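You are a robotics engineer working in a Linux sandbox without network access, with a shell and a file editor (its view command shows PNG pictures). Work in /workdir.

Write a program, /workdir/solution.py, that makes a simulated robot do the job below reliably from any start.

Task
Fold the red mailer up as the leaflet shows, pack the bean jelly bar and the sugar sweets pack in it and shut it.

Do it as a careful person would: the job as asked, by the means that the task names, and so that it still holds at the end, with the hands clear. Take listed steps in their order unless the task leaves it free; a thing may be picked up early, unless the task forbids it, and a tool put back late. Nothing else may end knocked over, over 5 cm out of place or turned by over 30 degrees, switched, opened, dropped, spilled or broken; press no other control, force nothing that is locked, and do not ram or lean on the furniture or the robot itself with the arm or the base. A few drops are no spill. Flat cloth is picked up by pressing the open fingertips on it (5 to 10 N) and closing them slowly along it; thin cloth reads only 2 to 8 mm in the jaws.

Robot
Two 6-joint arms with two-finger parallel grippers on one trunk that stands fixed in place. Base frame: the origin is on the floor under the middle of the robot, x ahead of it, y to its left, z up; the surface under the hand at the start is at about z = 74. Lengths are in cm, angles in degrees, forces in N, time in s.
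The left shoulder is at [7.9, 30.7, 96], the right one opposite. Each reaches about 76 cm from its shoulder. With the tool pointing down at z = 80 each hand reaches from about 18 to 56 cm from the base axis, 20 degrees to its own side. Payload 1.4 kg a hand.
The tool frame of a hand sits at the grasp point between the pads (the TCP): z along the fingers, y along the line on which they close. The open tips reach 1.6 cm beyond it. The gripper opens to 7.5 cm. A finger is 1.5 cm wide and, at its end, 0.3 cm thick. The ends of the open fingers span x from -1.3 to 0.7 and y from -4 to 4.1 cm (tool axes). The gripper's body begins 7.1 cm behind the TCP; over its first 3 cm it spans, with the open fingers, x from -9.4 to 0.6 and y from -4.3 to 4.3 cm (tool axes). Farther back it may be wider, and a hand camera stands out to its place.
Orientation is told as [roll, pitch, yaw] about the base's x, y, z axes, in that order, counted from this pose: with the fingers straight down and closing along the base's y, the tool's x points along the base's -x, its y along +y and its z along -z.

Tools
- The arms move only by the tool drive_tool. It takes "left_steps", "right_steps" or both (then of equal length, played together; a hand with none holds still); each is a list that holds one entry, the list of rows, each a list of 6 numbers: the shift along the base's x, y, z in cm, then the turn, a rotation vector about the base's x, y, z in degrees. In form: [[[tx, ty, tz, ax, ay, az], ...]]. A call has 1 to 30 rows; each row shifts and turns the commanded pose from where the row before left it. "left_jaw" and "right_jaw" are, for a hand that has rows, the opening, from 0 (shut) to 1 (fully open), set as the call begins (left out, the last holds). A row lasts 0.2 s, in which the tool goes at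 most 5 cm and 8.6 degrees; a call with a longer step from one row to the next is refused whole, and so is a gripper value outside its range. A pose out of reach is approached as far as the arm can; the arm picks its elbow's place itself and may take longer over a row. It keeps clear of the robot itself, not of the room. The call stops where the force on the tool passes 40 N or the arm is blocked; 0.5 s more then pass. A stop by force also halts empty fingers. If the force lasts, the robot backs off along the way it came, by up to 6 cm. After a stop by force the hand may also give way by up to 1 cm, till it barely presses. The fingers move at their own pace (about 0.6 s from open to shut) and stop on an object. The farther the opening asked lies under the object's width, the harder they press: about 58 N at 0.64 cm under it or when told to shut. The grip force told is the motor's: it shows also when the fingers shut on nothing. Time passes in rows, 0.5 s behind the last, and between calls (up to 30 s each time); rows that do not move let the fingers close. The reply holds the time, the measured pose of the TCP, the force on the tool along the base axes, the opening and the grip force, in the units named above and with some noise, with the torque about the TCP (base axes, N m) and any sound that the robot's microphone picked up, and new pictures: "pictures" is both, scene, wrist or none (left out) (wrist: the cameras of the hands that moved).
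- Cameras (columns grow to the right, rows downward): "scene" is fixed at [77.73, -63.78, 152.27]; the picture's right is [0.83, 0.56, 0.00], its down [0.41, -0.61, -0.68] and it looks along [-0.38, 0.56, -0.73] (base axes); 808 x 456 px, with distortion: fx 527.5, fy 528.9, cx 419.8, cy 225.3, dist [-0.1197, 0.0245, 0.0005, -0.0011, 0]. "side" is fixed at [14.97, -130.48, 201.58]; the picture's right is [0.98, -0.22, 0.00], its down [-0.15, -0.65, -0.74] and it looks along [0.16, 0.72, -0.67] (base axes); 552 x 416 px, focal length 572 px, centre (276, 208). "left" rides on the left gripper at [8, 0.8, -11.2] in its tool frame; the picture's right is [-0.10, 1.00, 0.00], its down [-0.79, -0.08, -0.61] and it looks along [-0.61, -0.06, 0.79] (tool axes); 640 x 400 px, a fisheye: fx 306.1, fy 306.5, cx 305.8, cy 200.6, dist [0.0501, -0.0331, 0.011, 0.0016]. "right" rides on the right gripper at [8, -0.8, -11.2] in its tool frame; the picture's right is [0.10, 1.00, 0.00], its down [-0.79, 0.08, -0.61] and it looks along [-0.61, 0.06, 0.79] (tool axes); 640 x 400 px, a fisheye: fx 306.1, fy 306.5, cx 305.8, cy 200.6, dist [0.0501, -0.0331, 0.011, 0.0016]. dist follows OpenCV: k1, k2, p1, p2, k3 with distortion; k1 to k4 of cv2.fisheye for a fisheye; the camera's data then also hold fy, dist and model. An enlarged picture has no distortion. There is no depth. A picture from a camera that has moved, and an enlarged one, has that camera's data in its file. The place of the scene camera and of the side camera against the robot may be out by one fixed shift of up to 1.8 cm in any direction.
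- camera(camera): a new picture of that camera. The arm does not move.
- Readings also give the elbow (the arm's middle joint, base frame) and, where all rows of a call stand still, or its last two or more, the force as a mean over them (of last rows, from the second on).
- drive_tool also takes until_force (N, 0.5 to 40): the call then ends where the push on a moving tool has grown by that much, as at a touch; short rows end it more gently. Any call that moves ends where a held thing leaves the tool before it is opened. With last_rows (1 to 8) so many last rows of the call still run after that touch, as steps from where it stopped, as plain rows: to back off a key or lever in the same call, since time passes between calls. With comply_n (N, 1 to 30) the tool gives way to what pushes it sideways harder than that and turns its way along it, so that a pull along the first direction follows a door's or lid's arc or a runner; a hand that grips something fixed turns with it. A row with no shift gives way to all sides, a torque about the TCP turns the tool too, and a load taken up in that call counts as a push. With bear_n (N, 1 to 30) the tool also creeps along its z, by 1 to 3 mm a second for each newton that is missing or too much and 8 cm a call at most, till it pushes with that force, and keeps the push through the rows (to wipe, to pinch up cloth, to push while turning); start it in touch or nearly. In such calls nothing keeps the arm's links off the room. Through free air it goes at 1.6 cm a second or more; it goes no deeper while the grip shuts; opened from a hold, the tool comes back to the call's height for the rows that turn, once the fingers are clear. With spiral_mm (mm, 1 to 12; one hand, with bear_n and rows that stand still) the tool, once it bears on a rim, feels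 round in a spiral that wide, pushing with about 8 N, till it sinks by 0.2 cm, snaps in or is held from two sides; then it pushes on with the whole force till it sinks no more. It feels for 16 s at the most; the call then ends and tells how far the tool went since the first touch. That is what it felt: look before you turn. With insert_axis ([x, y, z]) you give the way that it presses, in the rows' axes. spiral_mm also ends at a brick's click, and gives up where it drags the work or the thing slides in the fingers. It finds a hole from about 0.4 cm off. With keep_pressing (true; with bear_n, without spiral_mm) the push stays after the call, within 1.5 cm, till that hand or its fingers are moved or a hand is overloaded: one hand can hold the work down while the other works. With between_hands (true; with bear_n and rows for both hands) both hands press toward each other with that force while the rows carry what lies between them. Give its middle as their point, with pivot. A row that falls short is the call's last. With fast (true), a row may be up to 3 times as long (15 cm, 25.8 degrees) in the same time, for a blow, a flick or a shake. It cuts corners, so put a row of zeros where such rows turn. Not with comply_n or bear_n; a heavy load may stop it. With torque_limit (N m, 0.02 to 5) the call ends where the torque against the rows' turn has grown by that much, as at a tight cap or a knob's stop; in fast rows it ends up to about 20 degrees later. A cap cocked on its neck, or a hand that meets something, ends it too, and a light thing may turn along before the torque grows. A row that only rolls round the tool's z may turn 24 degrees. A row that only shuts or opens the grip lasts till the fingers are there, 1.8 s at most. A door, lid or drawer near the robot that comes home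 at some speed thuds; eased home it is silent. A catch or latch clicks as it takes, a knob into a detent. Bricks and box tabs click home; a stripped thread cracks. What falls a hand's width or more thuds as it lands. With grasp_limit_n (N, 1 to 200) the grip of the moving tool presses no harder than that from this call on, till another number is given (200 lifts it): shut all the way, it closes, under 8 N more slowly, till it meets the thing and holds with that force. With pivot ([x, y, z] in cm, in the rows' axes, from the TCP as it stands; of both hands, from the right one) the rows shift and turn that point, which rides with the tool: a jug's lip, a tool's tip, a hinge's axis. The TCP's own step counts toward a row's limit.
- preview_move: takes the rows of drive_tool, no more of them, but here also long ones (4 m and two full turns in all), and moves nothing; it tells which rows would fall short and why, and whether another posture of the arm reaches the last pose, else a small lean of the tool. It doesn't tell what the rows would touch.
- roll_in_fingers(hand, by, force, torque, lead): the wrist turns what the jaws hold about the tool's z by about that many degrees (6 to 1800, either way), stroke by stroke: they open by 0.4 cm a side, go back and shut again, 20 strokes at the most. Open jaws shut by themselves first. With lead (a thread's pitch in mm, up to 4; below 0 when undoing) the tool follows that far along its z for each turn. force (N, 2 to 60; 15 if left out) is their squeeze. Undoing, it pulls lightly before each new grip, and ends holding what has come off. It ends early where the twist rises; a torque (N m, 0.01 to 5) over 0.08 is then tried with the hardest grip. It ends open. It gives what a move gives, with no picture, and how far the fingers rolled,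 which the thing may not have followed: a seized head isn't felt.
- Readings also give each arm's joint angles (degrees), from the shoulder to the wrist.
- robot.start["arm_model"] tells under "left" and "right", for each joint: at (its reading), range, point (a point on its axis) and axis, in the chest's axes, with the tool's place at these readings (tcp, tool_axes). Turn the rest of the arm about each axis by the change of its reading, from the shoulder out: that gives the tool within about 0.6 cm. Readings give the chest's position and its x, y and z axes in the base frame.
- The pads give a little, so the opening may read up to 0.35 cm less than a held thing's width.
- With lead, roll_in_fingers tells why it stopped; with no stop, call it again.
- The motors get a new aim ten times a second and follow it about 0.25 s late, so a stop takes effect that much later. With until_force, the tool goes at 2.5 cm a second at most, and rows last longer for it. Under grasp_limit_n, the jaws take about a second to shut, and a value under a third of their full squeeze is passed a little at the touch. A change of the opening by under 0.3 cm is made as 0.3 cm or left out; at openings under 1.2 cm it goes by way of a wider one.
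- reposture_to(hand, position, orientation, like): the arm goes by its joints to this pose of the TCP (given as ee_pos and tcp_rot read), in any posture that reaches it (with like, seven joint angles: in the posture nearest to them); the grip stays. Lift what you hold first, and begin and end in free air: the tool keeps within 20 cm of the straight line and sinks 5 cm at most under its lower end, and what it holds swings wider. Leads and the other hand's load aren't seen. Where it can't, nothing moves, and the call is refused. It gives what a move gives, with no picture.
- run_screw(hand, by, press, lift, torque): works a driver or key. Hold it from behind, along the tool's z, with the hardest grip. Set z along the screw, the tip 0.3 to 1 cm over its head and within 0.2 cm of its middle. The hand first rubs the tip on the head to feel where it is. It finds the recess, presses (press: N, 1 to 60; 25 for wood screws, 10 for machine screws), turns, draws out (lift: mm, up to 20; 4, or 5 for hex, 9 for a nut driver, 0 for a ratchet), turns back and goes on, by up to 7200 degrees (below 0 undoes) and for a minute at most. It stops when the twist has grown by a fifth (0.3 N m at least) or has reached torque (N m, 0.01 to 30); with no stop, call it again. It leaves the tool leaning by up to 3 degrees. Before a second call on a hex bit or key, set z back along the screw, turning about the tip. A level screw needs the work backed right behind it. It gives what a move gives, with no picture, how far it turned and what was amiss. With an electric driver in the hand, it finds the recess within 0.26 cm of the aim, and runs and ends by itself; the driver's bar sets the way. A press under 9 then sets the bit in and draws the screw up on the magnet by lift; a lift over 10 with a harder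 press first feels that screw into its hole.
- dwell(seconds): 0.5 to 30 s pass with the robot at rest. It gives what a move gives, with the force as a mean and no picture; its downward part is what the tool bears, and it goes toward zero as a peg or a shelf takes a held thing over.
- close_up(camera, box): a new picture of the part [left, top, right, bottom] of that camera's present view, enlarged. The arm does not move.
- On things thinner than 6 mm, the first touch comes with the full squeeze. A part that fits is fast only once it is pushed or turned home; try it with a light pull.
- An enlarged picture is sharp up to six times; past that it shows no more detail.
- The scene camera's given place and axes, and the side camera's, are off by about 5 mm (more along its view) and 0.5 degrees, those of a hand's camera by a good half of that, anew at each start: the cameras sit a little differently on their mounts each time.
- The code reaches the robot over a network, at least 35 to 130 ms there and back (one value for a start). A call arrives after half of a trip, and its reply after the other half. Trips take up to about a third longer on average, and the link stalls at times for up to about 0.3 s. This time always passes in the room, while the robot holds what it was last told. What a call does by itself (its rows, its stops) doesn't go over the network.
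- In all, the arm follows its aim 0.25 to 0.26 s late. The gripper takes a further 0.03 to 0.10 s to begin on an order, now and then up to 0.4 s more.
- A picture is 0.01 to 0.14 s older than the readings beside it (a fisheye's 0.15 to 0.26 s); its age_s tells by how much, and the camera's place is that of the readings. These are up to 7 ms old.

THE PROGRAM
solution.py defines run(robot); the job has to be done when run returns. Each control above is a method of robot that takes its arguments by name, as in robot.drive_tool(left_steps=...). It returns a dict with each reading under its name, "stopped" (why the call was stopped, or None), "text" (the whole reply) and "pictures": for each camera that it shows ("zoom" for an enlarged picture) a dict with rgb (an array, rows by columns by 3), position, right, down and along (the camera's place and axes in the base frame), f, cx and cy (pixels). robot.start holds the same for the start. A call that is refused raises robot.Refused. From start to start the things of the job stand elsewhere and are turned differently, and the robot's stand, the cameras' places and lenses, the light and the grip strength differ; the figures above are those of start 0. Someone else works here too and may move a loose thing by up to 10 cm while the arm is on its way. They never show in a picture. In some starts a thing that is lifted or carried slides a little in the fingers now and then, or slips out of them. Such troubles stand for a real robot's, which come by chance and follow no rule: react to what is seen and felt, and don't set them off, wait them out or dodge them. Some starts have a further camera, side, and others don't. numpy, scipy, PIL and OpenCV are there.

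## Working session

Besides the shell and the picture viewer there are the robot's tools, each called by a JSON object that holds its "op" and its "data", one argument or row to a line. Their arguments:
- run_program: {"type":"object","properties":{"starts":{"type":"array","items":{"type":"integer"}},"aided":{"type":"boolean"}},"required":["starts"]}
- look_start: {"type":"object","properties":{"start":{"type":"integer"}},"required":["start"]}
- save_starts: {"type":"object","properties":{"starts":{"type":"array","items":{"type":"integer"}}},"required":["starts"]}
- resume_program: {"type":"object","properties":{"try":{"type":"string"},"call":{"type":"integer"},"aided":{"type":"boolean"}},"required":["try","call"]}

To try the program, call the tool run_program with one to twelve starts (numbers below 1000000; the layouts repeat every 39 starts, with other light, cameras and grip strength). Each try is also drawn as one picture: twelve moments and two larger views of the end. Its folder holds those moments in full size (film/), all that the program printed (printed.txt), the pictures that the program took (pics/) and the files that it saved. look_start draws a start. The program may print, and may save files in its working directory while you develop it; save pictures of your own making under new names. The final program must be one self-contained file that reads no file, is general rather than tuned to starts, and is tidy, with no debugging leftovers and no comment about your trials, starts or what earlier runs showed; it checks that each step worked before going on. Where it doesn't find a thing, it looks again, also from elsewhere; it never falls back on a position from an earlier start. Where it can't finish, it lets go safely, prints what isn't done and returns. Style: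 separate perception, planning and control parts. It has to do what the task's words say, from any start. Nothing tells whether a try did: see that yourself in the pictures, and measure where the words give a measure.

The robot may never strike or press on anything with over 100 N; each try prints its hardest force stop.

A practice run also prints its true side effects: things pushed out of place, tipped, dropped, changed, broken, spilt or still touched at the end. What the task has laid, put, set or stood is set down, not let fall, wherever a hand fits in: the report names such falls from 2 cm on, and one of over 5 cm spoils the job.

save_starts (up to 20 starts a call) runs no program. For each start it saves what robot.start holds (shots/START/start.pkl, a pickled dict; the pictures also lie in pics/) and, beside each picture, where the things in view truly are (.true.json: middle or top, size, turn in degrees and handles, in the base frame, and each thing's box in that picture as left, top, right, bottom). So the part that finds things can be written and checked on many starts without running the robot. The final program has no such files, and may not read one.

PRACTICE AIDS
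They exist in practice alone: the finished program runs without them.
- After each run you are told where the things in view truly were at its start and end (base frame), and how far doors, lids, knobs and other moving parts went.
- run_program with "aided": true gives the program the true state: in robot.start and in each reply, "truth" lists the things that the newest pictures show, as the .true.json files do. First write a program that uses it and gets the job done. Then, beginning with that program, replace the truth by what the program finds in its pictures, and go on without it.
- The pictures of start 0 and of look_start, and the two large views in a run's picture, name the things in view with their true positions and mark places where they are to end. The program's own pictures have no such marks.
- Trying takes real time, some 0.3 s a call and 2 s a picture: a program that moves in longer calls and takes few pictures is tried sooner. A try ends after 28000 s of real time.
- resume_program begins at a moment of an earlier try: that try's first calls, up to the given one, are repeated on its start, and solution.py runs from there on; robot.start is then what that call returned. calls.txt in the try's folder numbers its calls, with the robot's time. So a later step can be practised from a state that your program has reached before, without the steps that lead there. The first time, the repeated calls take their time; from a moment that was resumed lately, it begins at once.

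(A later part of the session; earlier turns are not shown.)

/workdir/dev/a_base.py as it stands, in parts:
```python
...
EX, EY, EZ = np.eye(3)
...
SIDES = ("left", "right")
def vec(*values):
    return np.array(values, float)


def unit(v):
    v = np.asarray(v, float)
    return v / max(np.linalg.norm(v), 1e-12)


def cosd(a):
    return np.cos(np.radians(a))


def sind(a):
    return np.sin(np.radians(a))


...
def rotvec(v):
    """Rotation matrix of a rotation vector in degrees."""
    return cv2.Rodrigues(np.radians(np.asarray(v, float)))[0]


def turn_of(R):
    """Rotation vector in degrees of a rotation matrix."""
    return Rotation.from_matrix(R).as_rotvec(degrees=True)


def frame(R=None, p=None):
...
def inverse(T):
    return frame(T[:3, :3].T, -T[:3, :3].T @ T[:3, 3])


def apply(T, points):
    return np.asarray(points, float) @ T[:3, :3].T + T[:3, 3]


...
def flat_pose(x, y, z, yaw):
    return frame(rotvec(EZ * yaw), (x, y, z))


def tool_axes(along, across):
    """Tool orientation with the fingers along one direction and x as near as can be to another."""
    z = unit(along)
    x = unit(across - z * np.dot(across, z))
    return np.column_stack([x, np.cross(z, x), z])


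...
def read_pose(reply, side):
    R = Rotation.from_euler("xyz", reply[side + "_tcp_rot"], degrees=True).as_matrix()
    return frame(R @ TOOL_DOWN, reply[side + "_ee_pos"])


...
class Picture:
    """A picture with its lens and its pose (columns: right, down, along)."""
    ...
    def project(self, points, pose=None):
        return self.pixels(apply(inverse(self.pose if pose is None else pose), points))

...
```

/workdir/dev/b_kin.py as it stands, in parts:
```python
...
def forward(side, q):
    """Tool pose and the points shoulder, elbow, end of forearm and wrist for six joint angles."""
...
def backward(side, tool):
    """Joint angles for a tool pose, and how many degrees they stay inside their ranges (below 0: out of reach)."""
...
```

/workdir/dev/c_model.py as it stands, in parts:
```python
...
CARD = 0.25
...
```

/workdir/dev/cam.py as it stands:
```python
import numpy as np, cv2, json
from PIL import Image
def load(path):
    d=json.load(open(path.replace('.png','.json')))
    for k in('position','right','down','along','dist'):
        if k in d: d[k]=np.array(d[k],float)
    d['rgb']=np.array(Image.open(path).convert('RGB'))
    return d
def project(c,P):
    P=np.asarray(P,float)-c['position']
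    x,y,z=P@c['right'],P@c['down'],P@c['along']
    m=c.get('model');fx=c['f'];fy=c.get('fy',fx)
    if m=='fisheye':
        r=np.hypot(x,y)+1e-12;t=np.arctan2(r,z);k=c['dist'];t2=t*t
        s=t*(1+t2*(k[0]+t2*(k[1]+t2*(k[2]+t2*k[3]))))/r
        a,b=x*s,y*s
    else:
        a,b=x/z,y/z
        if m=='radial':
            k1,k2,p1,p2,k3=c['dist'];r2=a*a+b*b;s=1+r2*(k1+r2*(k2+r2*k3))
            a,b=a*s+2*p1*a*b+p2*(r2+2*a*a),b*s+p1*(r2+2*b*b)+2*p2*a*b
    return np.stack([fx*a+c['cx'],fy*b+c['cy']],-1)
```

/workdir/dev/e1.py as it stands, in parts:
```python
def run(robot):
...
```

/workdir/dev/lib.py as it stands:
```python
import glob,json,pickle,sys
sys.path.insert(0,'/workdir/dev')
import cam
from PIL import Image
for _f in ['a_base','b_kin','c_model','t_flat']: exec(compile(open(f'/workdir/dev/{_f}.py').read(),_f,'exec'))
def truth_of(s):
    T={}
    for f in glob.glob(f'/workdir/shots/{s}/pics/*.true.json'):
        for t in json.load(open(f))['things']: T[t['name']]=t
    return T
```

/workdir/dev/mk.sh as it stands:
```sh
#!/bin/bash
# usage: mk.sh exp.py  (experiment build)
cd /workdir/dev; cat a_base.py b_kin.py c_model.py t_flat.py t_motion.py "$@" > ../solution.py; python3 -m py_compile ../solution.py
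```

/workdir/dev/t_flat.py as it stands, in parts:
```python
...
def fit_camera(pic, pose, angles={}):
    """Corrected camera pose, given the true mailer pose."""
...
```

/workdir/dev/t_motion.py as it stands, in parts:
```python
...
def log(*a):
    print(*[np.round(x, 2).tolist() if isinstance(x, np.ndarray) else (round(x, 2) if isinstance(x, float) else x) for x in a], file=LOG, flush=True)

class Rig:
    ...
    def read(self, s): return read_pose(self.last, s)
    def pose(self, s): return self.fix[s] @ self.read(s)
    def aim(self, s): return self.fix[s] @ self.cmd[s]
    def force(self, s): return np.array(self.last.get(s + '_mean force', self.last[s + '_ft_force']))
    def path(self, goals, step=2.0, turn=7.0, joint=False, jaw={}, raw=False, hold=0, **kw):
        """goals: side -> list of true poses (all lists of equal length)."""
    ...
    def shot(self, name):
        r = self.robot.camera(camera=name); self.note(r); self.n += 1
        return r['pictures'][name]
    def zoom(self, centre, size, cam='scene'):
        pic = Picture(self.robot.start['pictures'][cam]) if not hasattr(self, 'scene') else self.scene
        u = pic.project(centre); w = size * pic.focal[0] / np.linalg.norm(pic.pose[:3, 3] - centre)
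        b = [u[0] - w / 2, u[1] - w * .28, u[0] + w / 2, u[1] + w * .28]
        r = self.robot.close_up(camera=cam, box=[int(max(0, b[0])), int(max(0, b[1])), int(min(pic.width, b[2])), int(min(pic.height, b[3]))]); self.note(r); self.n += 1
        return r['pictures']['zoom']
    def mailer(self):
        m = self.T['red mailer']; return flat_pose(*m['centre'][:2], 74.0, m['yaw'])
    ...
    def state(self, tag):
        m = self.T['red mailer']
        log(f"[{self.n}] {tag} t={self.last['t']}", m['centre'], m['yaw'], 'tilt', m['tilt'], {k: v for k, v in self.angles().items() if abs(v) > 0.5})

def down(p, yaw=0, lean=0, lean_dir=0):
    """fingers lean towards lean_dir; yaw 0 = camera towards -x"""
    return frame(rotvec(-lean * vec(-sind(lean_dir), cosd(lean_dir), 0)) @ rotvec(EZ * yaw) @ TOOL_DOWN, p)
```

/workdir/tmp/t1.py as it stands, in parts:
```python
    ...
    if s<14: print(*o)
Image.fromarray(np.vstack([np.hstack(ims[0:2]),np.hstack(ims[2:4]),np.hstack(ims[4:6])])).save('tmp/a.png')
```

{"op": "run_program", "data": {
  "starts": [12,8],
  "aided": true
}}

```text
start 12: the program ran to its end; ended at 186 s after 49 calls; force stops 0; side effects: none; picture: runs/005_start12/film.png
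truly, at the start (base frame, cm): red mailer middle [43.7, -1.0, 74.1], turned -86.0 degrees; bean jelly bar middle [51.2, 23.9, 74.9], turned 130.0 degrees; red mailer inside top [44.1, -1.0, 74.3], turned -86.0 degrees; sugar sweets pack middle [42.2, -33.6, 74.9], turned 109.0 degrees; red mailer right front ear middle [34.9, -15.1, 74.1], turned to -0.0 degrees (shut 90.0, open 0.0); red mailer left front ear middle [33.3, 11.9, 74.1], turned to -0.0 degrees (shut 90.0, open 0.0); red mailer left wall top middle [42.7, 16.5, 74.1], turned to 0.0 degrees (shut 90.0, open 0.0); red mailer left inner wall middle [42.5, 19.9, 74.1], turned to 0.0 degrees (shut 90.0, open 0.0); red mailer left outer wall middle [42.9, 13.0, 74.1], turned to 0.0 degrees (shut 90.0, open 0.0); red mailer front wall middle [34.0, -1.6, 74.1], turned to 0.0 degrees (shut 90.0, open 0.0); red mailer right outer wall middle [44.6, -15.0, 74.1], turned to 0.0 degrees (shut 90.0, open 0.0); red mailer right wall top middle [44.8, -18.5, 74.1], turned to 0.0 degrees (shut 90.0, open 0.0); red mailer right inner wall middle [45.0, -21.9, 74.1], turned to 0.0 degrees (shut 90.0, open 0.0); red mailer left back ear middle [52.6, 13.1, 74.1], turned to 0.0 degrees (shut 90.0, open 0.0); red mailer right back ear middle [54.2, -13.9, 74.1], turned to 0.0 degrees (shut 90.0, open 0.0); red mailer back wall middle [53.5, -0.4, 74.1], turned to -0.0 degrees (shut 90.0, open 0.0)
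truly, at the end (base frame, cm): red mailer middle [43.7, -1.0, 74.1], turned -86.0 degrees; bean jelly bar middle [51.2, 23.9, 74.9], turned 130.0 degrees; red mailer inside top [44.1, -1.0, 74.3], turned -86.0 degrees; sugar sweets pack middle [42.2, -33.6, 74.9], turned 109.0 degrees; red mailer left inner wall middle [42.5, 19.9, 74.1], turned to 0.0 degrees (shut 90.0, open 0.0); red mailer right inner wall middle [45.0, -21.9, 74.1], turned to 0.0 degrees (shut 90.0, open 0.0); red mailer right front ear middle [34.9, -15.1, 74.1], turned to -0.0 degrees (shut 90.0, open 0.0); red mailer left wall top middle [42.7, 16.5, 74.1], turned to 0.0 degrees (shut 90.0, open 0.0); red mailer right wall top middle [44.8, -18.5, 74.1], turned to 0.0 degrees (shut 90.0, open 0.0); red mailer left front ear middle [33.3, 11.9, 74.1], turned to -0.0 degrees (shut 90.0, open 0.0); red mailer left outer wall middle [42.9, 13.0, 74.1], turned to 0.0 degrees (shut 90.0, open 0.0); red mailer right outer wall middle [44.6, -15.0, 74.1], turned to 0.0 degrees (shut 90.0, open 0.0)
truly, parts that move: red mailer right front ear turns from 90 (shut) to 0 (open) degrees: -0 at the start, -0 to -0 on the way, -0 at the end; red mailer left front ear turns from 90 (shut) to 0 (open) degrees: -0 at the start, -0 to -0 on the way, -0 at the end; red mailer left wall top turns from 90 (shut) to 0 (open) degrees: 0 at the start, 0 to 0 on the way, 0 at the end; red mailer left inner wall turns from 90 (shut) to 0 (open) degrees: 0 at the start, 0 to 0 on the way, 0 at the end; red mailer left outer wall turns from 90 (shut) to 0 (open) degrees: 0 at the start, 0 to 0 on the way, 0 at the end; red mailer front wall turns from 90 (shut) to 0 (open) degrees: 0 at the start, 0 to 0 on the way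, 0 at the end; red mailer right outer wall turns from 90 (shut) to 0 (open) degrees: 0 at the start, 0 to 0 on the way, 0 at the end; red mailer right wall top turns from 90 (shut) to 0 (open) degrees: 0 at the start, 0 to 0 on the way, 0 at the end

start 8: the program ran to its end; ended at 167 s after 47 calls; force stops 0; side effects: none; picture: runs/005_start8/film.png
truly, at the start (base frame, cm): red mailer middle [41.2, -12.3, 74.1], turned -102.0 degrees; bean jelly bar middle [53.4, 21.4, 74.9], turned 106.0 degrees; red mailer inside top [41.6, -12.4, 74.3], turned -102.0 degrees; sugar sweets pack middle [53.4, -49.1, 74.9], turned 80.0 degrees; red mailer right outer wall middle [38.3, -26.0, 74.1], turned to 0.0 degrees (shut 90.0, open 0.0); red mailer right wall top middle [37.5, -29.4, 74.1], turned to 0.0 degrees (shut 90.0, open 0.0); red mailer right inner wall middle [36.8, -32.8, 74.1], turned to 0.0 degrees (shut 90.0, open 0.0); red mailer right front ear middle [28.9, -23.4, 74.1], turned to -0.0 degrees (shut 90.0, open 0.0); red mailer right back ear middle [47.8, -27.5, 74.1], turned to 0.0 degrees (shut 90.0, open 0.0); red mailer front wall middle [31.7, -10.2, 74.1], turned to 0.0 degrees (shut 90.0, open 0.0); red mailer back wall middle [50.8, -14.4, 74.1], turned to -0.0 degrees (shut 90.0, open 0.0); red mailer right lid wing middle [57.8, -28.2, 74.1], turned to 0.0 degrees (shut 90.0, open 0.0); red mailer lid middle [60.2, -16.4, 74.1], turned to -0.0 degrees (shut 90.0, open 0.0); red mailer left outer wall middle [44.2, 1.4, 74.1], turned to 0.0 degrees (shut 90.0, open 0.0); red mailer left front ear middle [34.6, 2.9, 74.1], turned to -0.0 degrees (shut 90.0, open 0.0); red mailer left back ear middle [53.5, -1.2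, 74.1], turned to 0.0 degrees (shut 90.0, open 0.0)
truly, at the end (base frame, cm): red mailer middle [41.2, -12.3, 74.1], turned -102.0 degrees; bean jelly bar middle [53.4, 21.4, 74.9], turned 106.0 degrees; red mailer inside top [41.6, -12.4, 74.3], turned -102.0 degrees; sugar sweets pack middle [53.4, -49.1, 74.9], turned 80.0 degrees; red mailer right inner wall middle [36.8, -32.8, 74.1], turned to 0.0 degrees (shut 90.0, open 0.0); red mailer right wall top middle [37.5, -29.4, 74.1], turned to 0.0 degrees (shut 90.0, open 0.0); red mailer right front ear middle [28.9, -23.4, 74.1], turned to -0.0 degrees (shut 90.0, open 0.0); red mailer right outer wall middle [38.3, -26.0, 74.1], turned to 0.0 degrees (shut 90.0, open 0.0); red mailer right back ear middle [47.8, -27.5, 74.1], turned to 0.0 degrees (shut 90.0, open 0.0); red mailer front wall middle [31.7, -10.2, 74.1], turned to 0.0 degrees (shut 90.0, open 0.0); red mailer right lid wing middle [57.8, -28.2, 74.1], turned to 0.0 degrees (shut 90.0, open 0.0)
truly, parts that move: red mailer right outer wall turns from 90 (shut) to 0 (open) degrees: 0 at the start, 0 to 0 on the way, 0 at the end; red mailer right wall top turns from 90 (shut) to 0 (open) degrees: 0 at the start, 0 to 0 on the way, 0 at the end; red mailer right inner wall turns from 90 (shut) to 0 (open) degrees: 0 at the start, 0 to 0 on the way, 0 at the end; red mailer right front ear turns from 90 (shut) to 0 (open) degrees: -0 at the start, -0 to -0 on the way, -0 at the end; red mailer right back ear turns from 90 (shut) to 0 (open) degrees: 0 at the start, 0 to 0 on the way, 0 at the end; red mailer front wall turns from 90 (shut) to 0 (open) degrees: 0 at the start, 0 to 0 on the way, 0 at the end; red mailer back wall turns from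 90 (shut) to 0 (open) degrees: -0 at the start, -0 to -0 on the way, -0 at the end; red mailer right lid wing turns from 90 (shut) to 0 (open) degrees: 0 at the start, 0 to 0 on the way, 0 at the end
```

```bash
cd /workdir; cat runs/005_start12/log.txt | head -30; cat > tmp/cal.py <<'E'
exec(open('dev/lib.py').read())
from scipy.optimize import least_squares
np.set_printoptions(suppress=True,linewidth=200)
for run,M in(('runs/005_start12',flat_pose(43.72,-1.0,74,-86.5)),('runs/005_start8',flat_pose(41.25,-12.3,74,-102.3))):
    data,st=pickle.load(open(run+'/data.pkl','rb'))
    O={s:[] for s in SIDES}
    for s,r,cmd in data:
        pic=Picture(r['pictures'][s]);C,n,e=fit_camera(pic,M)
        T=read_pose(r,s)
        if n>90 and e<0.6: O[s].append((backward(s,T)[0],inverse(T)@pic.pose,C,n,e,backward(s,cmd)[0]))
    pickle.dump(O,open(run+'/obs.pkl','wb'))
    for s in SIDES:
        def res(x,full=False):
            out=[]
            for q,mount,C,n,e,qc in O[s]:
                T=forward(s,q+x[:6])[0]@frame(rotvec(x[6:9]),x[9:12])
                T=frame(rotvec(x[12:15]),x[15:18])@frame(None,-M[:3,3])@T; T[:3,3]+=M[:3,3]
                Tm=C@inverse(mount)
                out.append(np.r_[(T[:3,3]-Tm[:3,3]),turn_of(T[:3,:3]@Tm[:3,:3].T)])
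            out=np.array(out)
            if full: return out
            return np.r_[(out/[.15,.15,.15,.5,.5,.5]).ravel(),x/([3]*6+[.5]*3+[.3]*3+[.1,.1,.4,.1,.1,.05])]
        print(run,s,len(O[s]),'raw',np.sqrt((res(np.zeros(18),True)**2).mean(0)).round(2))
        f=least_squares(res,np.zeros(18),loss='soft_l1');print(' ',f.x.round(2));print('  rms',np.sqrt((res(f.x,True)**2).mean(0)).round(2))
E
python3 tmp/cal.py
```

```text
left 0 [0.23, 0.04, 0.81] [-0.09, -0.82, -0.08] [1.72, -1.1, 1.77]
left 1 [-0.2, 0.11, -0.9] [0.28, 1.0, 0.39] [10.92, -5.97, -0.26]
left 2 [0.0, -0.15, 0.41] [-0.77, -0.05, 0.39] [0.59, -0.51, 1.31]
left 3 [0.06, 0.05, 0.08] [-0.4, 0.13, -0.24] [0.97, -1.6, 0.92]
left 4 [-0.03, -0.33, 0.58] [-0.97, -0.13, -0.21] [-0.73, 0.36, 1.46]
left 5 [0.22, 0.17, 0.64] [-0.31, -0.73, -0.05] [1.25, -0.9, 1.35]
left 6 [0.09, 0.04, 0.2] [0.21, -0.15, -0.33] [2.32, -1.21, 1.19]
left 7 [0.16, 0.11, 0.23] [0.1, -0.75, 0.61] [0.22, 0.51, 2.87]
left 8 [0.28, -0.01, 0.48] [0.12, -0.8, 0.11] [-0.49, -0.58, 2.03]
left 9 [0.06, -0.13, 0.71] [-0.26, -0.44, -0.08] [0.95, -0.3, 1.31]
left 10 [0.23, -0.05, 0.84] [-0.56, -0.48, 0.62] [0.1, -0.15, 1.74]
left 11 [0.23, -0.04, 0.6] [0.47, -0.89, -0.2] [-0.34, -0.01, 1.97]
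left 12 [0.23, -0.13, 0.69] [-0.76, -0.27, 0.23] [0.33, 0.29, 1.9]
left 13 [-0.27, 0.3, -1.26] [1.46, 1.32, 0.11] [6.96, -5.2, -0.24]
left 14 [0.2, -0.15, 0.55] [-0.74, -0.37, 0.31] [0.04, 0.04, 1.77]
left 15 [0.19, -0.31, 0.53] [-0.77, -0.52, -0.23] [-0.07, -0.56, 1.68]
left 16 [0.27, -0.21, 0.8] [-0.31, -0.9, 0.3] [0.52, -0.84, 1.96]
left 17 [0.23, -0.15, 0.93] [-0.71, -0.61, -0.53] [-0.96, 1.15, 1.74]
left 18 [0.11, -0.1, 0.54] [-0.58, -0.04, 0.31] [0.52, 0.11, 1.76]
left 19 [0.07, -0.14, 0.7] [0.02, -0.97, -0.16] [-0.2, -0.77, 1.51]
left 20 [0.09, 0.13, 0.41] [-0.56, -0.39, 0.2] [-1.18, 0.73, 1.13]
left 21 [0.3, -0.09, 0.59] [0.12, -0.72, -0.37] [0.04, -0.4, 1.67]
right 0 [-0.01, 0.17, 0.16] [0.79, -0.37, -0.32] [-0.29, 0.56, 0.19]
right 1 [0.13, -0.09, -0.4] [-0.72, 0.18, 0.29] [3.43, 6.5, -0.25]
right 2 [0.22, 0.2, 0.39] [0.26, -0.66, -0.01] [-0.35, 1.66, 1.27]
right 3 [0.26, 0.14, 0.66] [-0.21, -0.5, 0.37] [0.03, 0.61, 1.63]
right 4 [0.09, 0.24, 0.78] [-0.1, -0.87, 0.7] [-1.33, 0.04, 1.37]
right 5 [0.08, -0.13, -0.06] [-0.12, 0.13, -0.59] [3.52, 2.6, 0.67]
right 6 [0.05, 0.11, 0.55] [-0.11, -0.69, 0.3] [0.49, 0.37, 2.12]
right 7 [0.18, 0.02, 0.38] [0.23, 0.11, -0.69] [0.26, -0.01, 1.72]
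runs/005_start12 left 22 raw [0.43 1.44 1.07 2.78 4.07 1.65]
  [-0.95  0.61  0.27  4.11 -1.01 -1.69 -0.09 -0.08  0.06 -0.03 -0.11  0.21  0.06 -0.17 -0.78  1.44 -0.06 -0.02]
  rms [0.15 0.14 0.19 0.26 0.41 0.15]
runs/005_start12 right 21 raw [0.3  0.28 0.43 1.64 1.74 2.67]
  [ 0.15  0.05  0.38 -0.63  0.8  -3.22  0.19 -0.17 -0.08  0.35  0.09  0.18 -0.2  -0.2  -0.21  0.08  0.09 -0.  ]
  rms [0.11 0.17 0.16 0.3  0.29 0.21]
runs/005_start8 left 22 raw [0.32 1.11 0.52 2.33 1.87 0.35]
  [-0.54  0.56  0.34  1.94  0.34  0.44 -0.18 -0.07 -0.03  0.32  0.11 -0.31  0.1  -0.02 -0.78  0.42 -0.14 -0.  ]
  rms [0.11 0.09 0.09 0.19 0.16 0.22]
runs/005_start8 right 21 raw [0.85 1.03 0.84 1.24 4.78 4.88]
  [ 0.68  0.25 -0.05 -4.39  0.22 -5.58 -0.34 -0.13 -0.1   0.36  0.13 -0.79 -0.22 -0.04 -0.72 -1.63 -0.01  0.01]
  rms [0.07 0.1  0.09 0.23 0.24 0.16]
```

```bash
cd /workdir; cat > tmp/cal2.py <<'E'
exec(open('dev/lib.py').read())
from scipy.optimize import least_squares
np.set_printoptions(suppress=True,linewidth=200)
def gravity(s,q):
    # rough gravity torques by numeric derivative of potential energy
    def U(q):
        T,P=forward(s,q); return 1.2*(P[0,2]+P[1,2])/2+1.0*(P[1,2]+P[2,2])/2+0.45*P[2,2]+0.4*P[3,2]+0.6*apply(T,[-4,0,-11])[2]
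    return np.array([(U(q+e)-U(q-e))/2*57.3*0.0981 for e in np.eye(6)])
for run,M in(('runs/005_start12',flat_pose(43.72,-1.0,74,-86.5)),('runs/005_start8',flat_pose(41.25,-12.3,74,-102.3))):
    O=pickle.load(open(run+'/obs.pkl','rb'))
    for s in SIDES:
      G=[gravity(s,o[0]) for o in O[s]]
      for name,sig in dict(joint=[5]*6+[.3]*3+[.25]*3+[.01,.01,.3,.05,.05,.02]+[1e-4]*12,
                      jointloose=[5]*6+[3]*3+[2]*3+[.01,.01,.3,.05,.05,.02]+[1e-4]*12,
                      world=[5]*6+[.3]*3+[.25]*3+[1,1,1,2,2,2]+[1e-4]*12,
                      grav=[5]*6+[.3]*3+[.25]*3+[.01,.01,.3,.05,.05,.02]+[.5]*6+[1e-4]*6,
                      all=[5]*6+[.3]*3+[.25]*3+[.01,.01,1,2,2,2]+[.5]*6+[.3]*6).items():
        def res(x,full=False):
            out=[]
            for (q,mount,C,n,e,qc),g in zip(O[s],G):
                T=forward(s,q+x[:6]-x[18:24]*g+x[24:30]*np.tanh((qc-q)/.2))[0]@frame(rotvec(x[6:9]),x[9:12])
                T=frame(rotvec(x[12:15]),x[15:18])@frame(None,-M[:3,3])@T; T[:3,3]+=M[:3,3]
                Tm=C@inverse(mount)
                out.append(np.r_[(T[:3,3]-Tm[:3,3]),turn_of(T[:3,:3]@Tm[:3,:3].T)])
            out=np.array(out)
            if full: return out
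            return np.r_[(out/[.07,.07,.07,.2,.2,.2]).ravel(),x/sig]
        f=least_squares(res,np.zeros(30),x_scale=np.array(sig));print(run[-7:],s,name,'rms',np.sqrt((res(f.x,True)**2).mean(0)).round(2))
        if name in('all','world'): print('     ',*[f.x[i:i+6].round(2) for i in range(0,30,6)])
E
python3 tmp/cal2.py
```

```text
start12 left joint rms [0.18 0.17 0.23 0.3  0.4  0.16]
start12 left jointloose rms [0.18 0.17 0.23 0.3  0.4  0.16]
start12 left world rms [0.14 0.1  0.15 0.27 0.39 0.15]
      [-0.43  0.25  0.33  4.98 -1.54 -1.57] [-0.16 -0.18  0.02 -0.07 -0.09  0.05] [ 0.2  -0.95 -0.33  2.24  0.24 -0.34] [0. 0. 0. 0. 0. 0.] [-0.  0.  0. -0.  0. -0.]
start12 left grav rms [0.18 0.18 0.18 0.26 0.39 0.16]
start12 left all rms [0.11 0.09 0.17 0.23 0.3  0.13]
      [-0.48 -0.51 -1.49  4.77 -0.97 -1.85] [-0.19 -0.09  0.02 -0.07 -0.15  0.13] [ 0.01 -0.01 -0.25  1.77  0.19 -0.76] [-0.    0.01  0.34  0.46  0.05  0.  ] [-0.2   0.16  0.04 -0.15  0.01 -0.05]
start12 right joint rms [0.11 0.17 0.18 0.31 0.31 0.23]
start12 right jointloose rms [0.12 0.17 0.18 0.31 0.31 0.23]
start12 right world rms [0.1  0.14 0.13 0.27 0.24 0.21]
      [-0.03  1.07  0.58 -0.54  0.38 -3.12] [ 0.16 -0.27 -0.02  0.32  0.08  0.08] [ 0.16 -1.55  0.01  0.59  0.42  0.82] [-0.  0.  0.  0.  0.  0.] [-0. -0. -0. -0.  0. -0.]
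start12 right grav rms [0.12 0.15 0.17 0.3  0.28 0.23]
start12 right all rms [0.11 0.08 0.15 0.28 0.29 0.25]
      [-0.02 -1.08  0.18 -0.04  1.04 -3.37] [ 0.17 -0.22 -0.03  0.33  0.16  0.17] [-0.01 -0.01 -0.07 -0.02  0.38 -0.49] [-0.    0.07  0.    0.87 -0.37 -0.01] [-0.2  -0.14 -0.04 -0.03  0.09 -0.07]
_start8 left joint rms [0.11 0.09 0.1  0.2  0.17 0.23]
_start8 left jointloose rms [0.11 0.1  0.1  0.2  0.17 0.23]
_start8 left world rms [0.09 0.09 0.07 0.19 0.16 0.15]
      [ 0.04  0.46  0.57  2.11 -0.12  0.61] [-0.18 -0.14 -0.02  0.31  0.15 -0.37] [ 0.34 -0.54 -0.25  1.16  0.21 -0.07] [-0.  0.  0.  0.  0.  0.] [-0. -0. -0. -0.  0. -0.]
_start8 left grav rms [0.1  0.1  0.09 0.18 0.21 0.23]
_start8 left all rms [0.07 0.06 0.08 0.18 0.13 0.17]
      [-0.09 -1.5   1.42  2.87  0.4   0.34] [-0.16 -0.11 -0.01  0.27  0.1  -0.31] [ 0.   -0.   -0.17  1.01 -0.07 -0.77] [-0.    0.09 -0.18  0.57  0.39  0.07] [-0.18 -0.06 -0.06 -0.1  -0.   -0.07]
_start8 right joint rms [0.15 0.15 0.18 0.23 0.36 0.2 ]
_start8 right jointloose rms [0.16 0.15 0.18 0.23 0.36 0.21]
_start8 right world rms [0.07 0.11 0.06 0.21 0.19 0.17]
      [ 0.08  0.06 -0.15 -4.46  0.08 -5.65] [-0.34 -0.11 -0.03  0.37  0.12 -0.72] [-0.54  0.15 -0.18 -1.98  0.21 -0.09] [-0.  0.  0.  0.  0.  0.] [-0. -0.  0.  0.  0. -0.]
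_start8 right grav rms [0.13 0.14 0.12 0.18 0.39 0.21]
_start8 right all rms [0.06 0.08 0.07 0.16 0.19 0.11]
      [ 0.07 -0.24 -0.7  -4.1   0.44 -5.78] [-0.37 -0.15 -0.04  0.37  0.17 -0.75] [-0.   -0.   -0.21 -1.9   0.45  0.01] [-0.    0.07  0.09  0.44  0.78  0.03] [-0.16 -0.08  0.09  0.2  -0.04 -0.11]
```

```bash
cd /workdir; cat > dev/e2.py <<'E'
def run(robot):
    g = Rig(robot); M = g.mailer(); data = []
    sc = Picture(robot.start['pictures']['scene']); eye = sc.pose[:3, 3]
    g.path({'left': down(vec(20, 50, 98))}, step=4, joint=True)
    p = vec(42, -18, 88); v = unit(eye - p - vec(0, 0, 8))
    s = 'right'
    for name in ('y', '-y', 'x', '-x'):
        best = None
        for a in range(0, 360, 5):
            z = rotvec(v * a) @ unit(np.cross(v, EZ))
            k = -1 if name[0] == '-' else 1
            R = tool_axes(z, k * (v if name[-1] == 'x' else np.cross(v, z)))
            G = frame(R, p); sl = backward(s, G)[1]
            if z[2] < 0.05 and (best is None or sl > best[0]): best = (sl, G)
        log(name, best[0])
        if best[0] < 1: continue
        for jaw in (1, 0):
            r = g.path({s: best[1]}, step=4, joint=True, jaw={s: jaw}, hold=4, pictures='wrist')
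            w = r['pictures'][s]
            z = g.zoom(apply(best[1], [0, 0, -10]), 55); z2 = g.zoom(apply(best[1], [0, 0, -2]), 22)
            data.append((name, jaw, g.read(s), w, z, z2))
    pickle.dump((data, robot.start), open('data.pkl', 'wb'))
E
dev/mk.sh e2.py
```

```text
(no output)
```

{"op": "run_program", "data": {
  "starts": [12],
  "aided": true
}}

```text
start 12: the program ran to its end; ended at 38 s after 27 calls; force stops 0; side effects: none; picture: runs/006_start12/film.png
truly, at the start (base frame, cm): red mailer middle [43.7, -1.0, 74.1], turned -86.0 degrees; bean jelly bar middle [51.2, 23.9, 74.9], turned 130.0 degrees; red mailer inside top [44.1, -1.0, 74.3], turned -86.0 degrees; sugar sweets pack middle [42.2, -33.6, 74.9], turned 109.0 degrees; red mailer right front ear middle [34.9, -15.1, 74.1], turned to -0.0 degrees (shut 90.0, open 0.0); red mailer left front ear middle [33.3, 11.9, 74.1], turned to -0.0 degrees (shut 90.0, open 0.0); red mailer left wall top middle [42.7, 16.5, 74.1], turned to 0.0 degrees (shut 90.0, open 0.0); red mailer left inner wall middle [42.5, 19.9, 74.1], turned to 0.0 degrees (shut 90.0, open 0.0); red mailer left outer wall middle [42.9, 13.0, 74.1], turned to 0.0 degrees (shut 90.0, open 0.0); red mailer front wall middle [34.0, -1.6, 74.1], turned to 0.0 degrees (shut 90.0, open 0.0); red mailer right outer wall middle [44.6, -15.0, 74.1], turned to 0.0 degrees (shut 90.0, open 0.0); red mailer right wall top middle [44.8, -18.5, 74.1], turned to 0.0 degrees (shut 90.0, open 0.0); red mailer right inner wall middle [45.0, -21.9, 74.1], turned to 0.0 degrees (shut 90.0, open 0.0); red mailer left back ear middle [52.6, 13.1, 74.1], turned to 0.0 degrees (shut 90.0, open 0.0); red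 mailer right back ear middle [54.2, -13.9, 74.1], turned to 0.0 degrees (shut 90.0, open 0.0); red mailer back wall middle [53.5, -0.4, 74.1], turned to -0.0 degrees (shut 90.0, open 0.0)
truly, at the end (base frame, cm): red mailer middle [43.7, -1.0, 74.1], turned -86.0 degrees; bean jelly bar middle [51.2, 23.9, 74.9], turned 130.0 degrees; red mailer inside top [44.1, -1.0, 74.3], turned -86.0 degrees; sugar sweets pack middle [42.2, -33.6, 74.9], turned 109.0 degrees; red mailer right wall top middle [44.8, -18.5, 74.1], turned to 0.0 degrees (shut 90.0, open 0.0); red mailer right outer wall middle [44.6, -15.0, 74.1], turned to 0.0 degrees (shut 90.0, open 0.0); red mailer right inner wall middle [45.0, -21.9, 74.1], turned to 0.0 degrees (shut 90.0, open 0.0); red mailer right front ear middle [34.9, -15.1, 74.1], turned to -0.0 degrees (shut 90.0, open 0.0); red mailer right back ear middle [54.2, -13.9, 74.1], turned to 0.0 degrees (shut 90.0, open 0.0); red mailer front wall middle [34.0, -1.6, 74.1], turned to 0.0 degrees (shut 90.0, open 0.0); red mailer back wall middle [53.5, -0.4, 74.1], turned to -0.0 degrees (shut 90.0, open 0.0); red mailer right lid wing middle [64.1, -11.8, 74.1], turned to 0.0 degrees (shut 90.0, open 0.0); red mailer lid middle [63.2, 0.2, 74.1], turned to 0.0 degrees (shut 90.0, open 0.0); red mailer left outer wall middle [42.9, 13.0, 74.1], turned to 0.0 degrees (shut 90.0, open 0.0); red mailer left front ear middle [33.3, 11.9, 74.1], turned to -0.0 degrees (shut 90.0, open 0.0); red mailer left back ear middle [52.6, 13.1, 74.1], turned to 0.0 degrees (shut 90.0, open 0.0)
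truly, parts that move: red mailer right front ear turns from 90 (shut) to 0 (open) degrees: -0 at the start, -0 to -0 on the way, -0 at the end; red mailer left front ear turns from 90 (shut) to 0 (open) degrees: -0 at the start, -0 to -0 on the way, -0 at the end; red mailer left wall top turns from 90 (shut) to 0 (open) degrees: 0 at the start, 0 to 0 on the way, 0 at the end; red mailer left inner wall turns from 90 (shut) to 0 (open) degrees: 0 at the start, 0 to 0 on the way, 0 at the end; red mailer left outer wall turns from 90 (shut) to 0 (open) degrees: 0 at the start, 0 to 0 on the way, 0 at the end; red mailer front wall turns from 90 (shut) to 0 (open) degrees: 0 at the start, 0 to 0 on the way, 0 at the end; red mailer right outer wall turns from 90 (shut) to 0 (open) degrees: 0 at the start, 0 to 0 on the way, 0 at the end; red mailer right wall top turns from 90 (shut) to 0 (open) degrees: 0 at the start, 0 to 0 on the way, 0 at the end
```

```bash
cd /workdir; R=$(ls -d runs/*|tail -1); cat $R/log.txt; cat > tmp/grip.py <<'E'
exec(open('dev/lib.py').read())
R=sys.argv[1]
data,st=pickle.load(open(R+'/data.pkl','rb'))
ims=[]
for name,jaw,T,w,z,z2 in data:
    pic=Picture(z);S=22
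    A,B=np.meshgrid(np.arange(-13,13,1/S),np.arange(-27,4,1/S))
    P=np.stack([A,0*A,B],-1) if name[-1]=='y' else np.stack([0*A,A,B],-1)
    uv=pic.project(apply(T,P)).astype(np.float32)
    im=cv2.remap(pic.rgb,uv[...,0],uv[...,1],cv2.INTER_CUBIC)
    im=(255*(im/255.)**0.6).astype(np.uint8)
    for a in range(-12,13,2):
        for b in range(-26,4,2): cv2.circle(im,(int((a+13)*S),int((b+27)*S)),3 if a==0 or b==0 else 1,(0,255,0),-1)
    cv2.putText(im,f'{name} {jaw}',(5,20),0,.7,(255,255,0),2)
    ims.append(im)
n=len(ims)//2
Image.fromarray(np.vstack([np.hstack(ims[0::2]),np.hstack(ims[1::2])])).save('tmp/a.png')
E
python3 tmp/grip.py $R
```

```text
y 11.62
-y 43.17
x 28.61
-x 43.8
```

View /workdir/tmp/a.png

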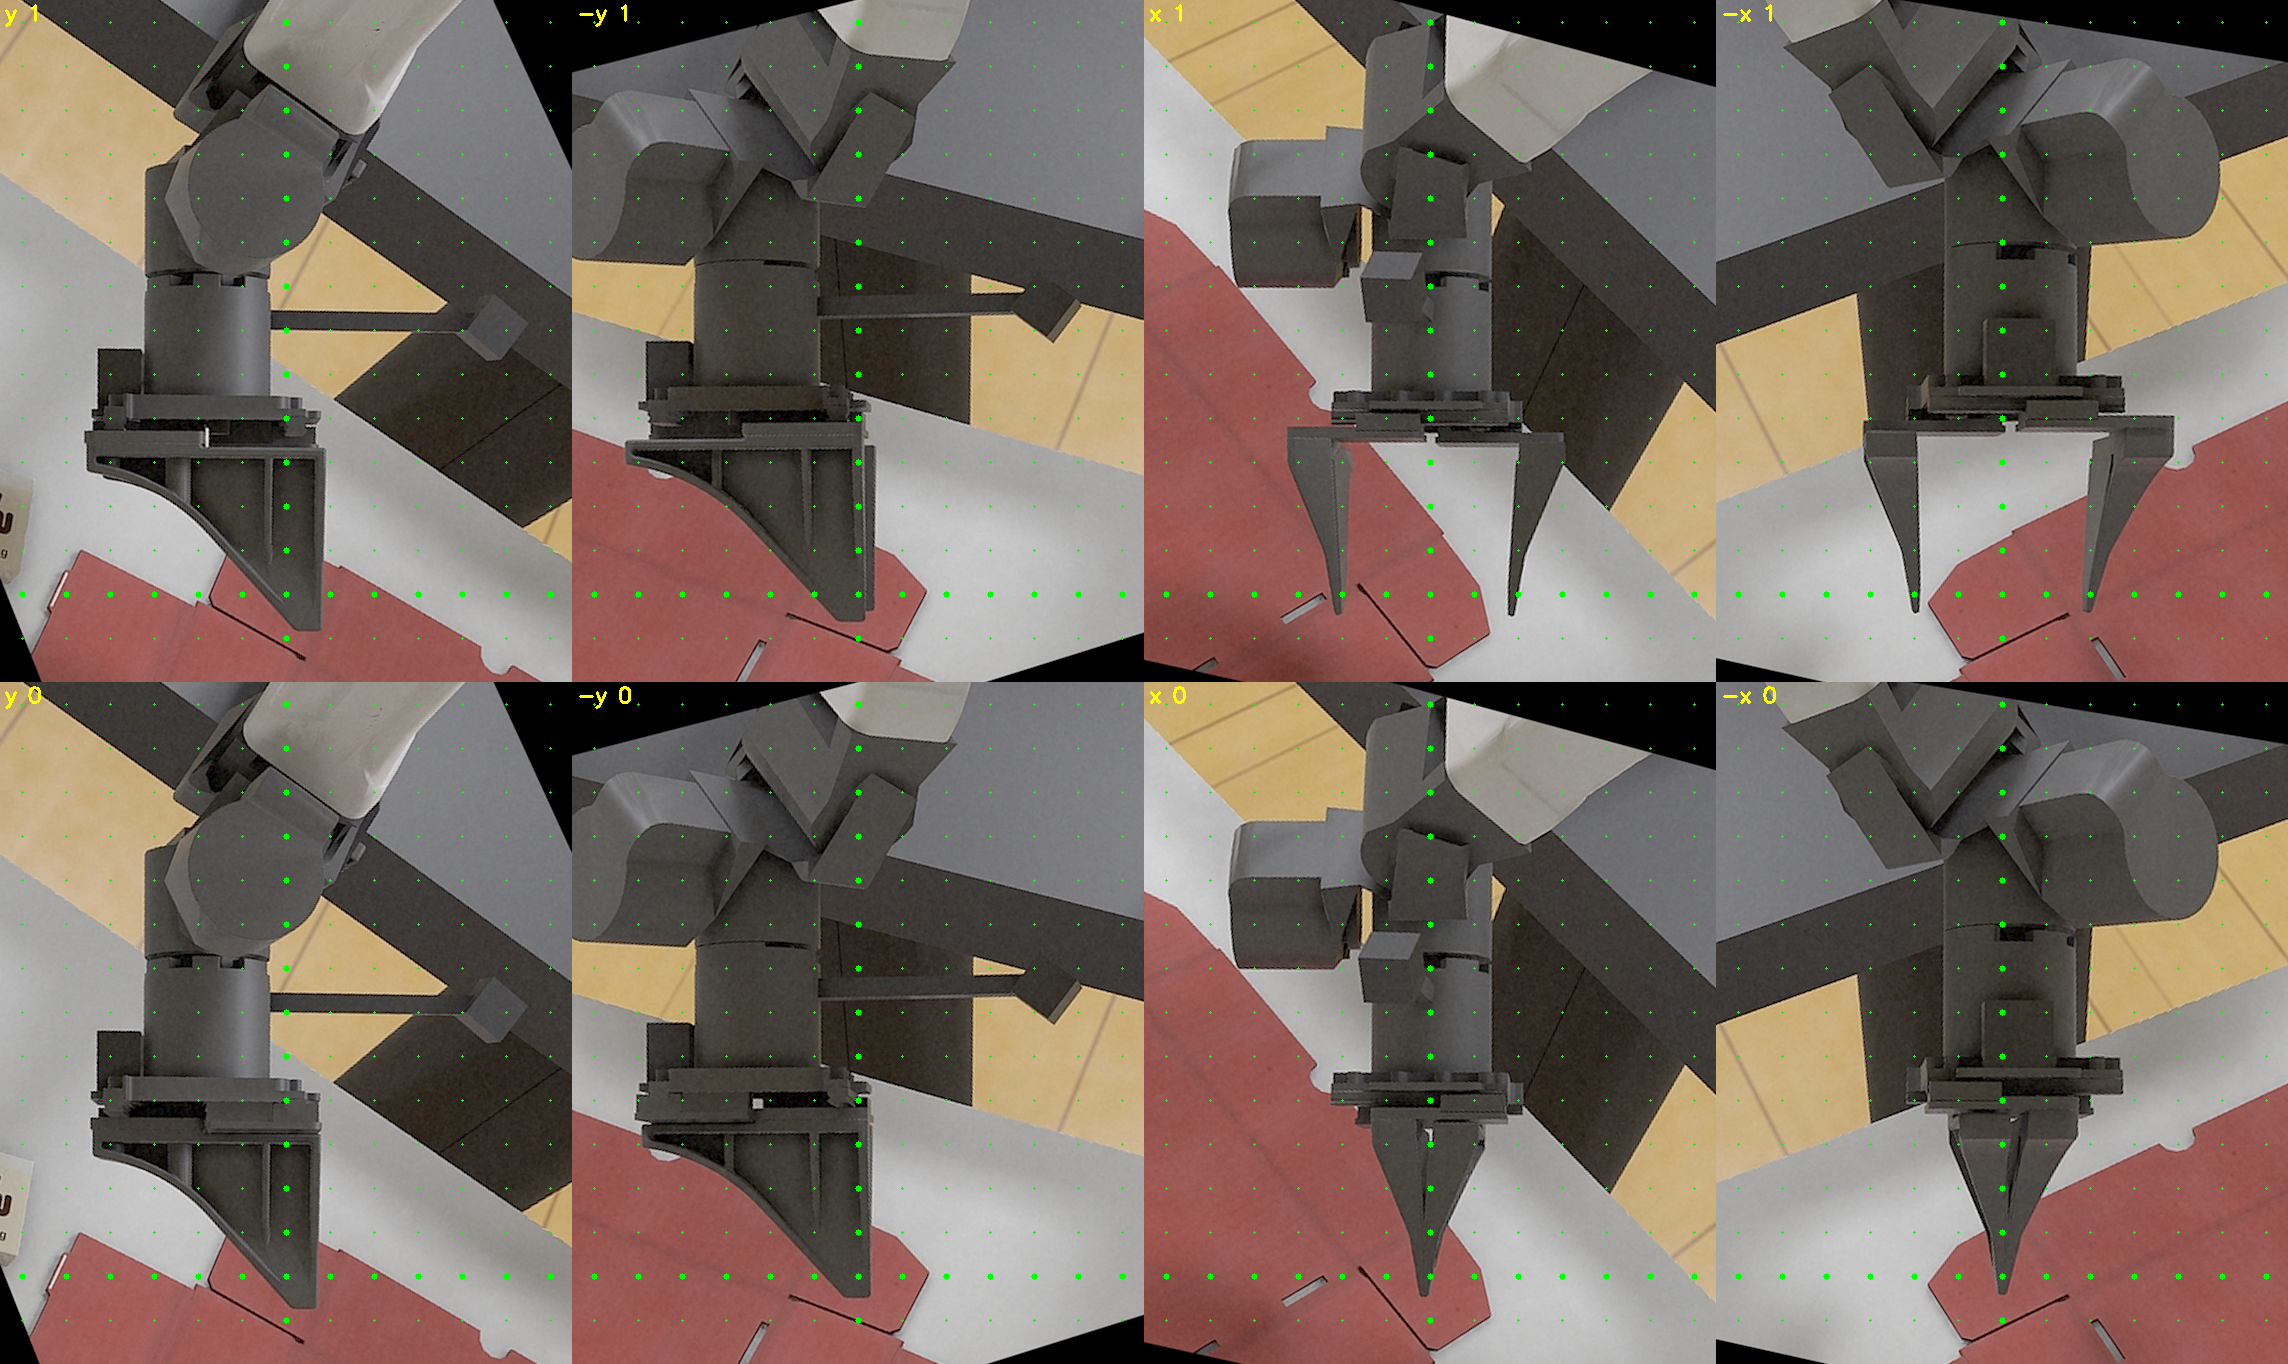

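```bash
cd /workdir; cat >> dev/t_motion.py <<'E'

def tip_pose(R, p, local=(0, 0, 1.6)):
    return frame(R, np.asarray(p, float) - R @ np.asarray(local, float))
def tip(T, local=(0, 0, 1.6)): return apply(T, local)
def lowest(T, gap=0.0):
    pts = apply(T, [[x, y * (gap / 2 + .3), 1.6] for x in (-.55, .6) for y in (-1, 1)]); return pts[pts[:, 2].argmin()]

def localize(g, s, M, angles={}):
    g.robot.dwell(seconds=0.5); g.n += 1
    pic = Picture(g.shot(s)); C, n, e = fit_camera(pic, M, angles)
    g.fix[s] = C @ inverse(pic.pose)
    log(' localize', s, n, e, g.pose(s)[:3, 3] - g.read(s)[:3, 3], turn_of(g.fix[s][:3, :3]))

def settle(g, s, G, n=2, **kw):
    """move, then correct what the readings are still off"""
    g.path({s: G}, hold=1, **kw)
    for _ in range(n):
        err = G[:3, 3] - g.pose(s)[:3, 3]
        if np.linalg.norm(err) < 0.1: break
        A = g.aim(s); A[:3, 3] += err; g.path({s: A}, hold=1)
def shift(T, d): return frame(T[:3, :3], T[:3, 3] + np.asarray(d, float))
E
cat > dev/e3.py <<'E'
def run(robot):
    g = Rig(robot); M = g.mailer(); X, Y = M[:3, 0], M[:3, 1]; Mi = inverse(M)
    # left hand holds the floor
    RL = down(0, -20, 25, -70)[:3, :3]
    H = tip_pose(RL, apply(M, [-2, 0, CARD]))
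    g.path({'left': shift(H, [0, 0, 7]), 'right': down(apply(M, [28, 0, 16]))}, joint=True, step=4, jaw={'left': 0, 'right': 0})
    localize(g, 'left', M)
    settle(g, 'left', shift(H, [0, 0, 1.0]))
    for d in (0, 0.5, 1, 2, 3, 4):
        g.path({'left': shift(H, [0, 0, -d])}, step=1, hold=3)
        log('press', d, apply(Mi, lowest(g.pose('left'))), turn_of(g.pose('left')[:3, :3] @ RL.T), g.force('left'))
    s = 'right'
    for name, lean, jaw, kind in (('shut flat 30', 30, 0, 'y'), ('open flat 55', 55, 1, 'y'), ('shut edge 35', 35, 0, 'x'), ('shut vertical', 0, 0, 'y')):
        z = -cosd(lean) * EZ - sind(lean) * X
        R = tool_axes(z, -Y if kind == 'y' else X)
        if kind == 'x' and backward(s, tip_pose(R, apply(M, [25, 0, 0])))[1] < 0: R = tool_axes(z, -X)
        gap = 7.5 * jaw
        def at(x, zz):
            T = frame(R, (0, 0, 0)); return frame(R, apply(M, [x, 0, zz]) - lowest(T, gap))
        g.path({s: at(25.5, 6)}, joint=True, step=4, jaw={s: jaw})
        localize(g, s, M)
        settle(g, s, at(25.2, 0.8))
        def rep(tag, pic=False):
            if pic: g.zoom(apply(M, [22, 0, 1]), 18)
            log('  ', name, tag, apply(Mi, lowest(g.pose(s), gap)), g.force(s) @ M[:3, :3]); 
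            if pic: g.state('')
        g.path({s: at(25.2, -1.2)}, step=.7, hold=3); rep('down')
        g.path({s: at(23.9, -1.2)}, step=.4, hold=3); rep('edge')
        g.path({s: at(22.4, -1.0)}, step=.4, hold=3); rep('push', True)
        g.path({s: at(22.4, 1.8)}, step=.4, hold=3); rep('lift', True)
        g.path({s: at(26, 1.8)}, step=1, hold=3); rep('out', True)
        g.path({s: at(27, 7)}, step=2)
E
dev/mk.sh e3.py
```

```text
(no output)
```

{"op": "run_program", "data": {
  "starts": [11],
  "aided": true
}}

```text
start 11: the program ran to its end; ended at 88 s after 69 calls; force stops 0; side effects: gift is still touched; picture: runs/007_start11/film.png
truly, at the start (base frame, cm): red mailer middle [38.6, -7.7, 74.1], turned -93.0 degrees; bean jelly bar middle [48.5, 24.5, 74.9], turned -112.0 degrees; red mailer inside top [39.0, -7.7, 74.3], turned -93.0 degrees; sugar sweets pack middle [49.5, -49.6, 74.9], turned -12.0 degrees; red mailer right front ear middle [28.3, -20.7, 74.1], turned to -0.0 degrees (shut 90.0, open 0.0); red mailer left front ear middle [29.6, 6.2, 74.1], turned to -0.0 degrees (shut 90.0, open 0.0); red mailer right wall top middle [37.7, -25.2, 74.1], turned to 0.0 degrees (shut 90.0, open 0.0); red mailer left wall top middle [39.4, 9.7, 74.1], turned to 0.0 degrees (shut 90.0, open 0.0); red mailer left outer wall middle [39.3, 6.3, 74.1], turned to 0.0 degrees (shut 90.0, open 0.0); red mailer right outer wall middle [37.9, -21.7, 74.1], turned to 0.0 degrees (shut 90.0, open 0.0); red mailer right inner wall middle [37.6, -28.6, 74.1], turned to 0.0 degrees (shut 90.0, open 0.0); red mailer left inner wall middle [39.6, 13.2, 74.1], turned to 0.0 degrees (shut 90.0, open 0.0); red mailer front wall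 middle [28.8, -7.3, 74.1], turned to 0.0 degrees (shut 90.0, open 0.0); red mailer left back ear middle [48.9, 5.3, 74.1], turned to 0.0 degrees (shut 90.0, open 0.0); red mailer right back ear middle [47.6, -21.7, 74.1], turned to 0.0 degrees (shut 90.0, open 0.0); red mailer back wall middle [48.4, -8.2, 74.1], turned to -0.0 degrees (shut 90.0, open 0.0)
truly, at the end (base frame, cm): red mailer middle [39.1, -8.6, 74.1], turned -93.0 degrees; bean jelly bar middle [48.5, 24.5, 74.9], turned -112.0 degrees; red mailer inside top [39.5, -8.6, 74.3], turned -93.0 degrees; sugar sweets pack middle [49.5, -49.6, 74.9], turned -12.0 degrees; red mailer right inner wall middle [38.1, -29.5, 74.3], turned to 1.0 degrees (shut 90.0, open 0.0); red mailer front wall middle [29.3, -8.2, 74.2], turned to 0.0 degrees (shut 90.0, open 0.0); red mailer back wall middle [48.9, -9.1, 74.1], turned to 0.0 degrees (shut 90.0, open 0.0); red mailer left outer wall middle [39.8, 5.4, 74.2], turned to 0.0 degrees (shut 90.0, open 0.0); red mailer right wall top middle [38.3, -26.1, 74.2], turned to 0.9 degrees (shut 90.0, open 0.0); red mailer left front ear middle [30.1, 5.3, 74.2], turned to 0.0 degrees (shut 90.0, open 0.0); red mailer left back ear middle [49.4, 4.4, 74.2], turned to 0.0 degrees (shut 90.0, open 0.0); red mailer left wall top middle [39.9, 8.9, 74.2], turned to -0.0 degrees (shut 90.0, open 0.0); red mailer right outer wall middle [38.5, -22.6, 74.1], turned to -0.0 degrees (shut 90.0, open 0.0); red mailer right front ear middle [28.8, -21.6, 74.2], turned to 0.0 degrees (shut 90.0, open 0.0); red mailer left inner wall middle [40.1, 12.3, 74.2], turned to -0.0 degrees (shut 90.0, open 0.0); red mailer right back ear middle [48.1, -22.5, 74.2], turned to 0.0 degrees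 (shut 90.0, open 0.0)
truly, parts that move: red mailer right front ear turns from 90 (shut) to 0 (open) degrees: -0 at the start, -0 to -0 on the way, 0 at the end; red mailer left front ear turns from 90 (shut) to 0 (open) degrees: -0 at the start, -0 to -0 on the way, 0 at the end; red mailer right wall top turns from 90 (shut) to 0 (open) degrees: 0 at the start, 0 to 2.7 on the way, 0.9 at the end; red mailer left wall top turns from 90 (shut) to 0 (open) degrees: 0 at the start, 0 to 0 on the way, -0 at the end; red mailer left outer wall turns from 90 (shut) to 0 (open) degrees: 0 at the start, 0 to 0 on the way, 0 at the end; red mailer right outer wall turns from 90 (shut) to 0 (open) degrees: 0 at the start, 0 to 3.8 on the way, -0 at the end; red mailer right inner wall turns from 90 (shut) to 0 (open) degrees: 0 at the start, 0 to 2.5 on the way, 1 at the end; red mailer left inner wall turns from 90 (shut) to 0 (open) degrees: 0 at the start, 0 to 0 on the way, -0 at the end
```

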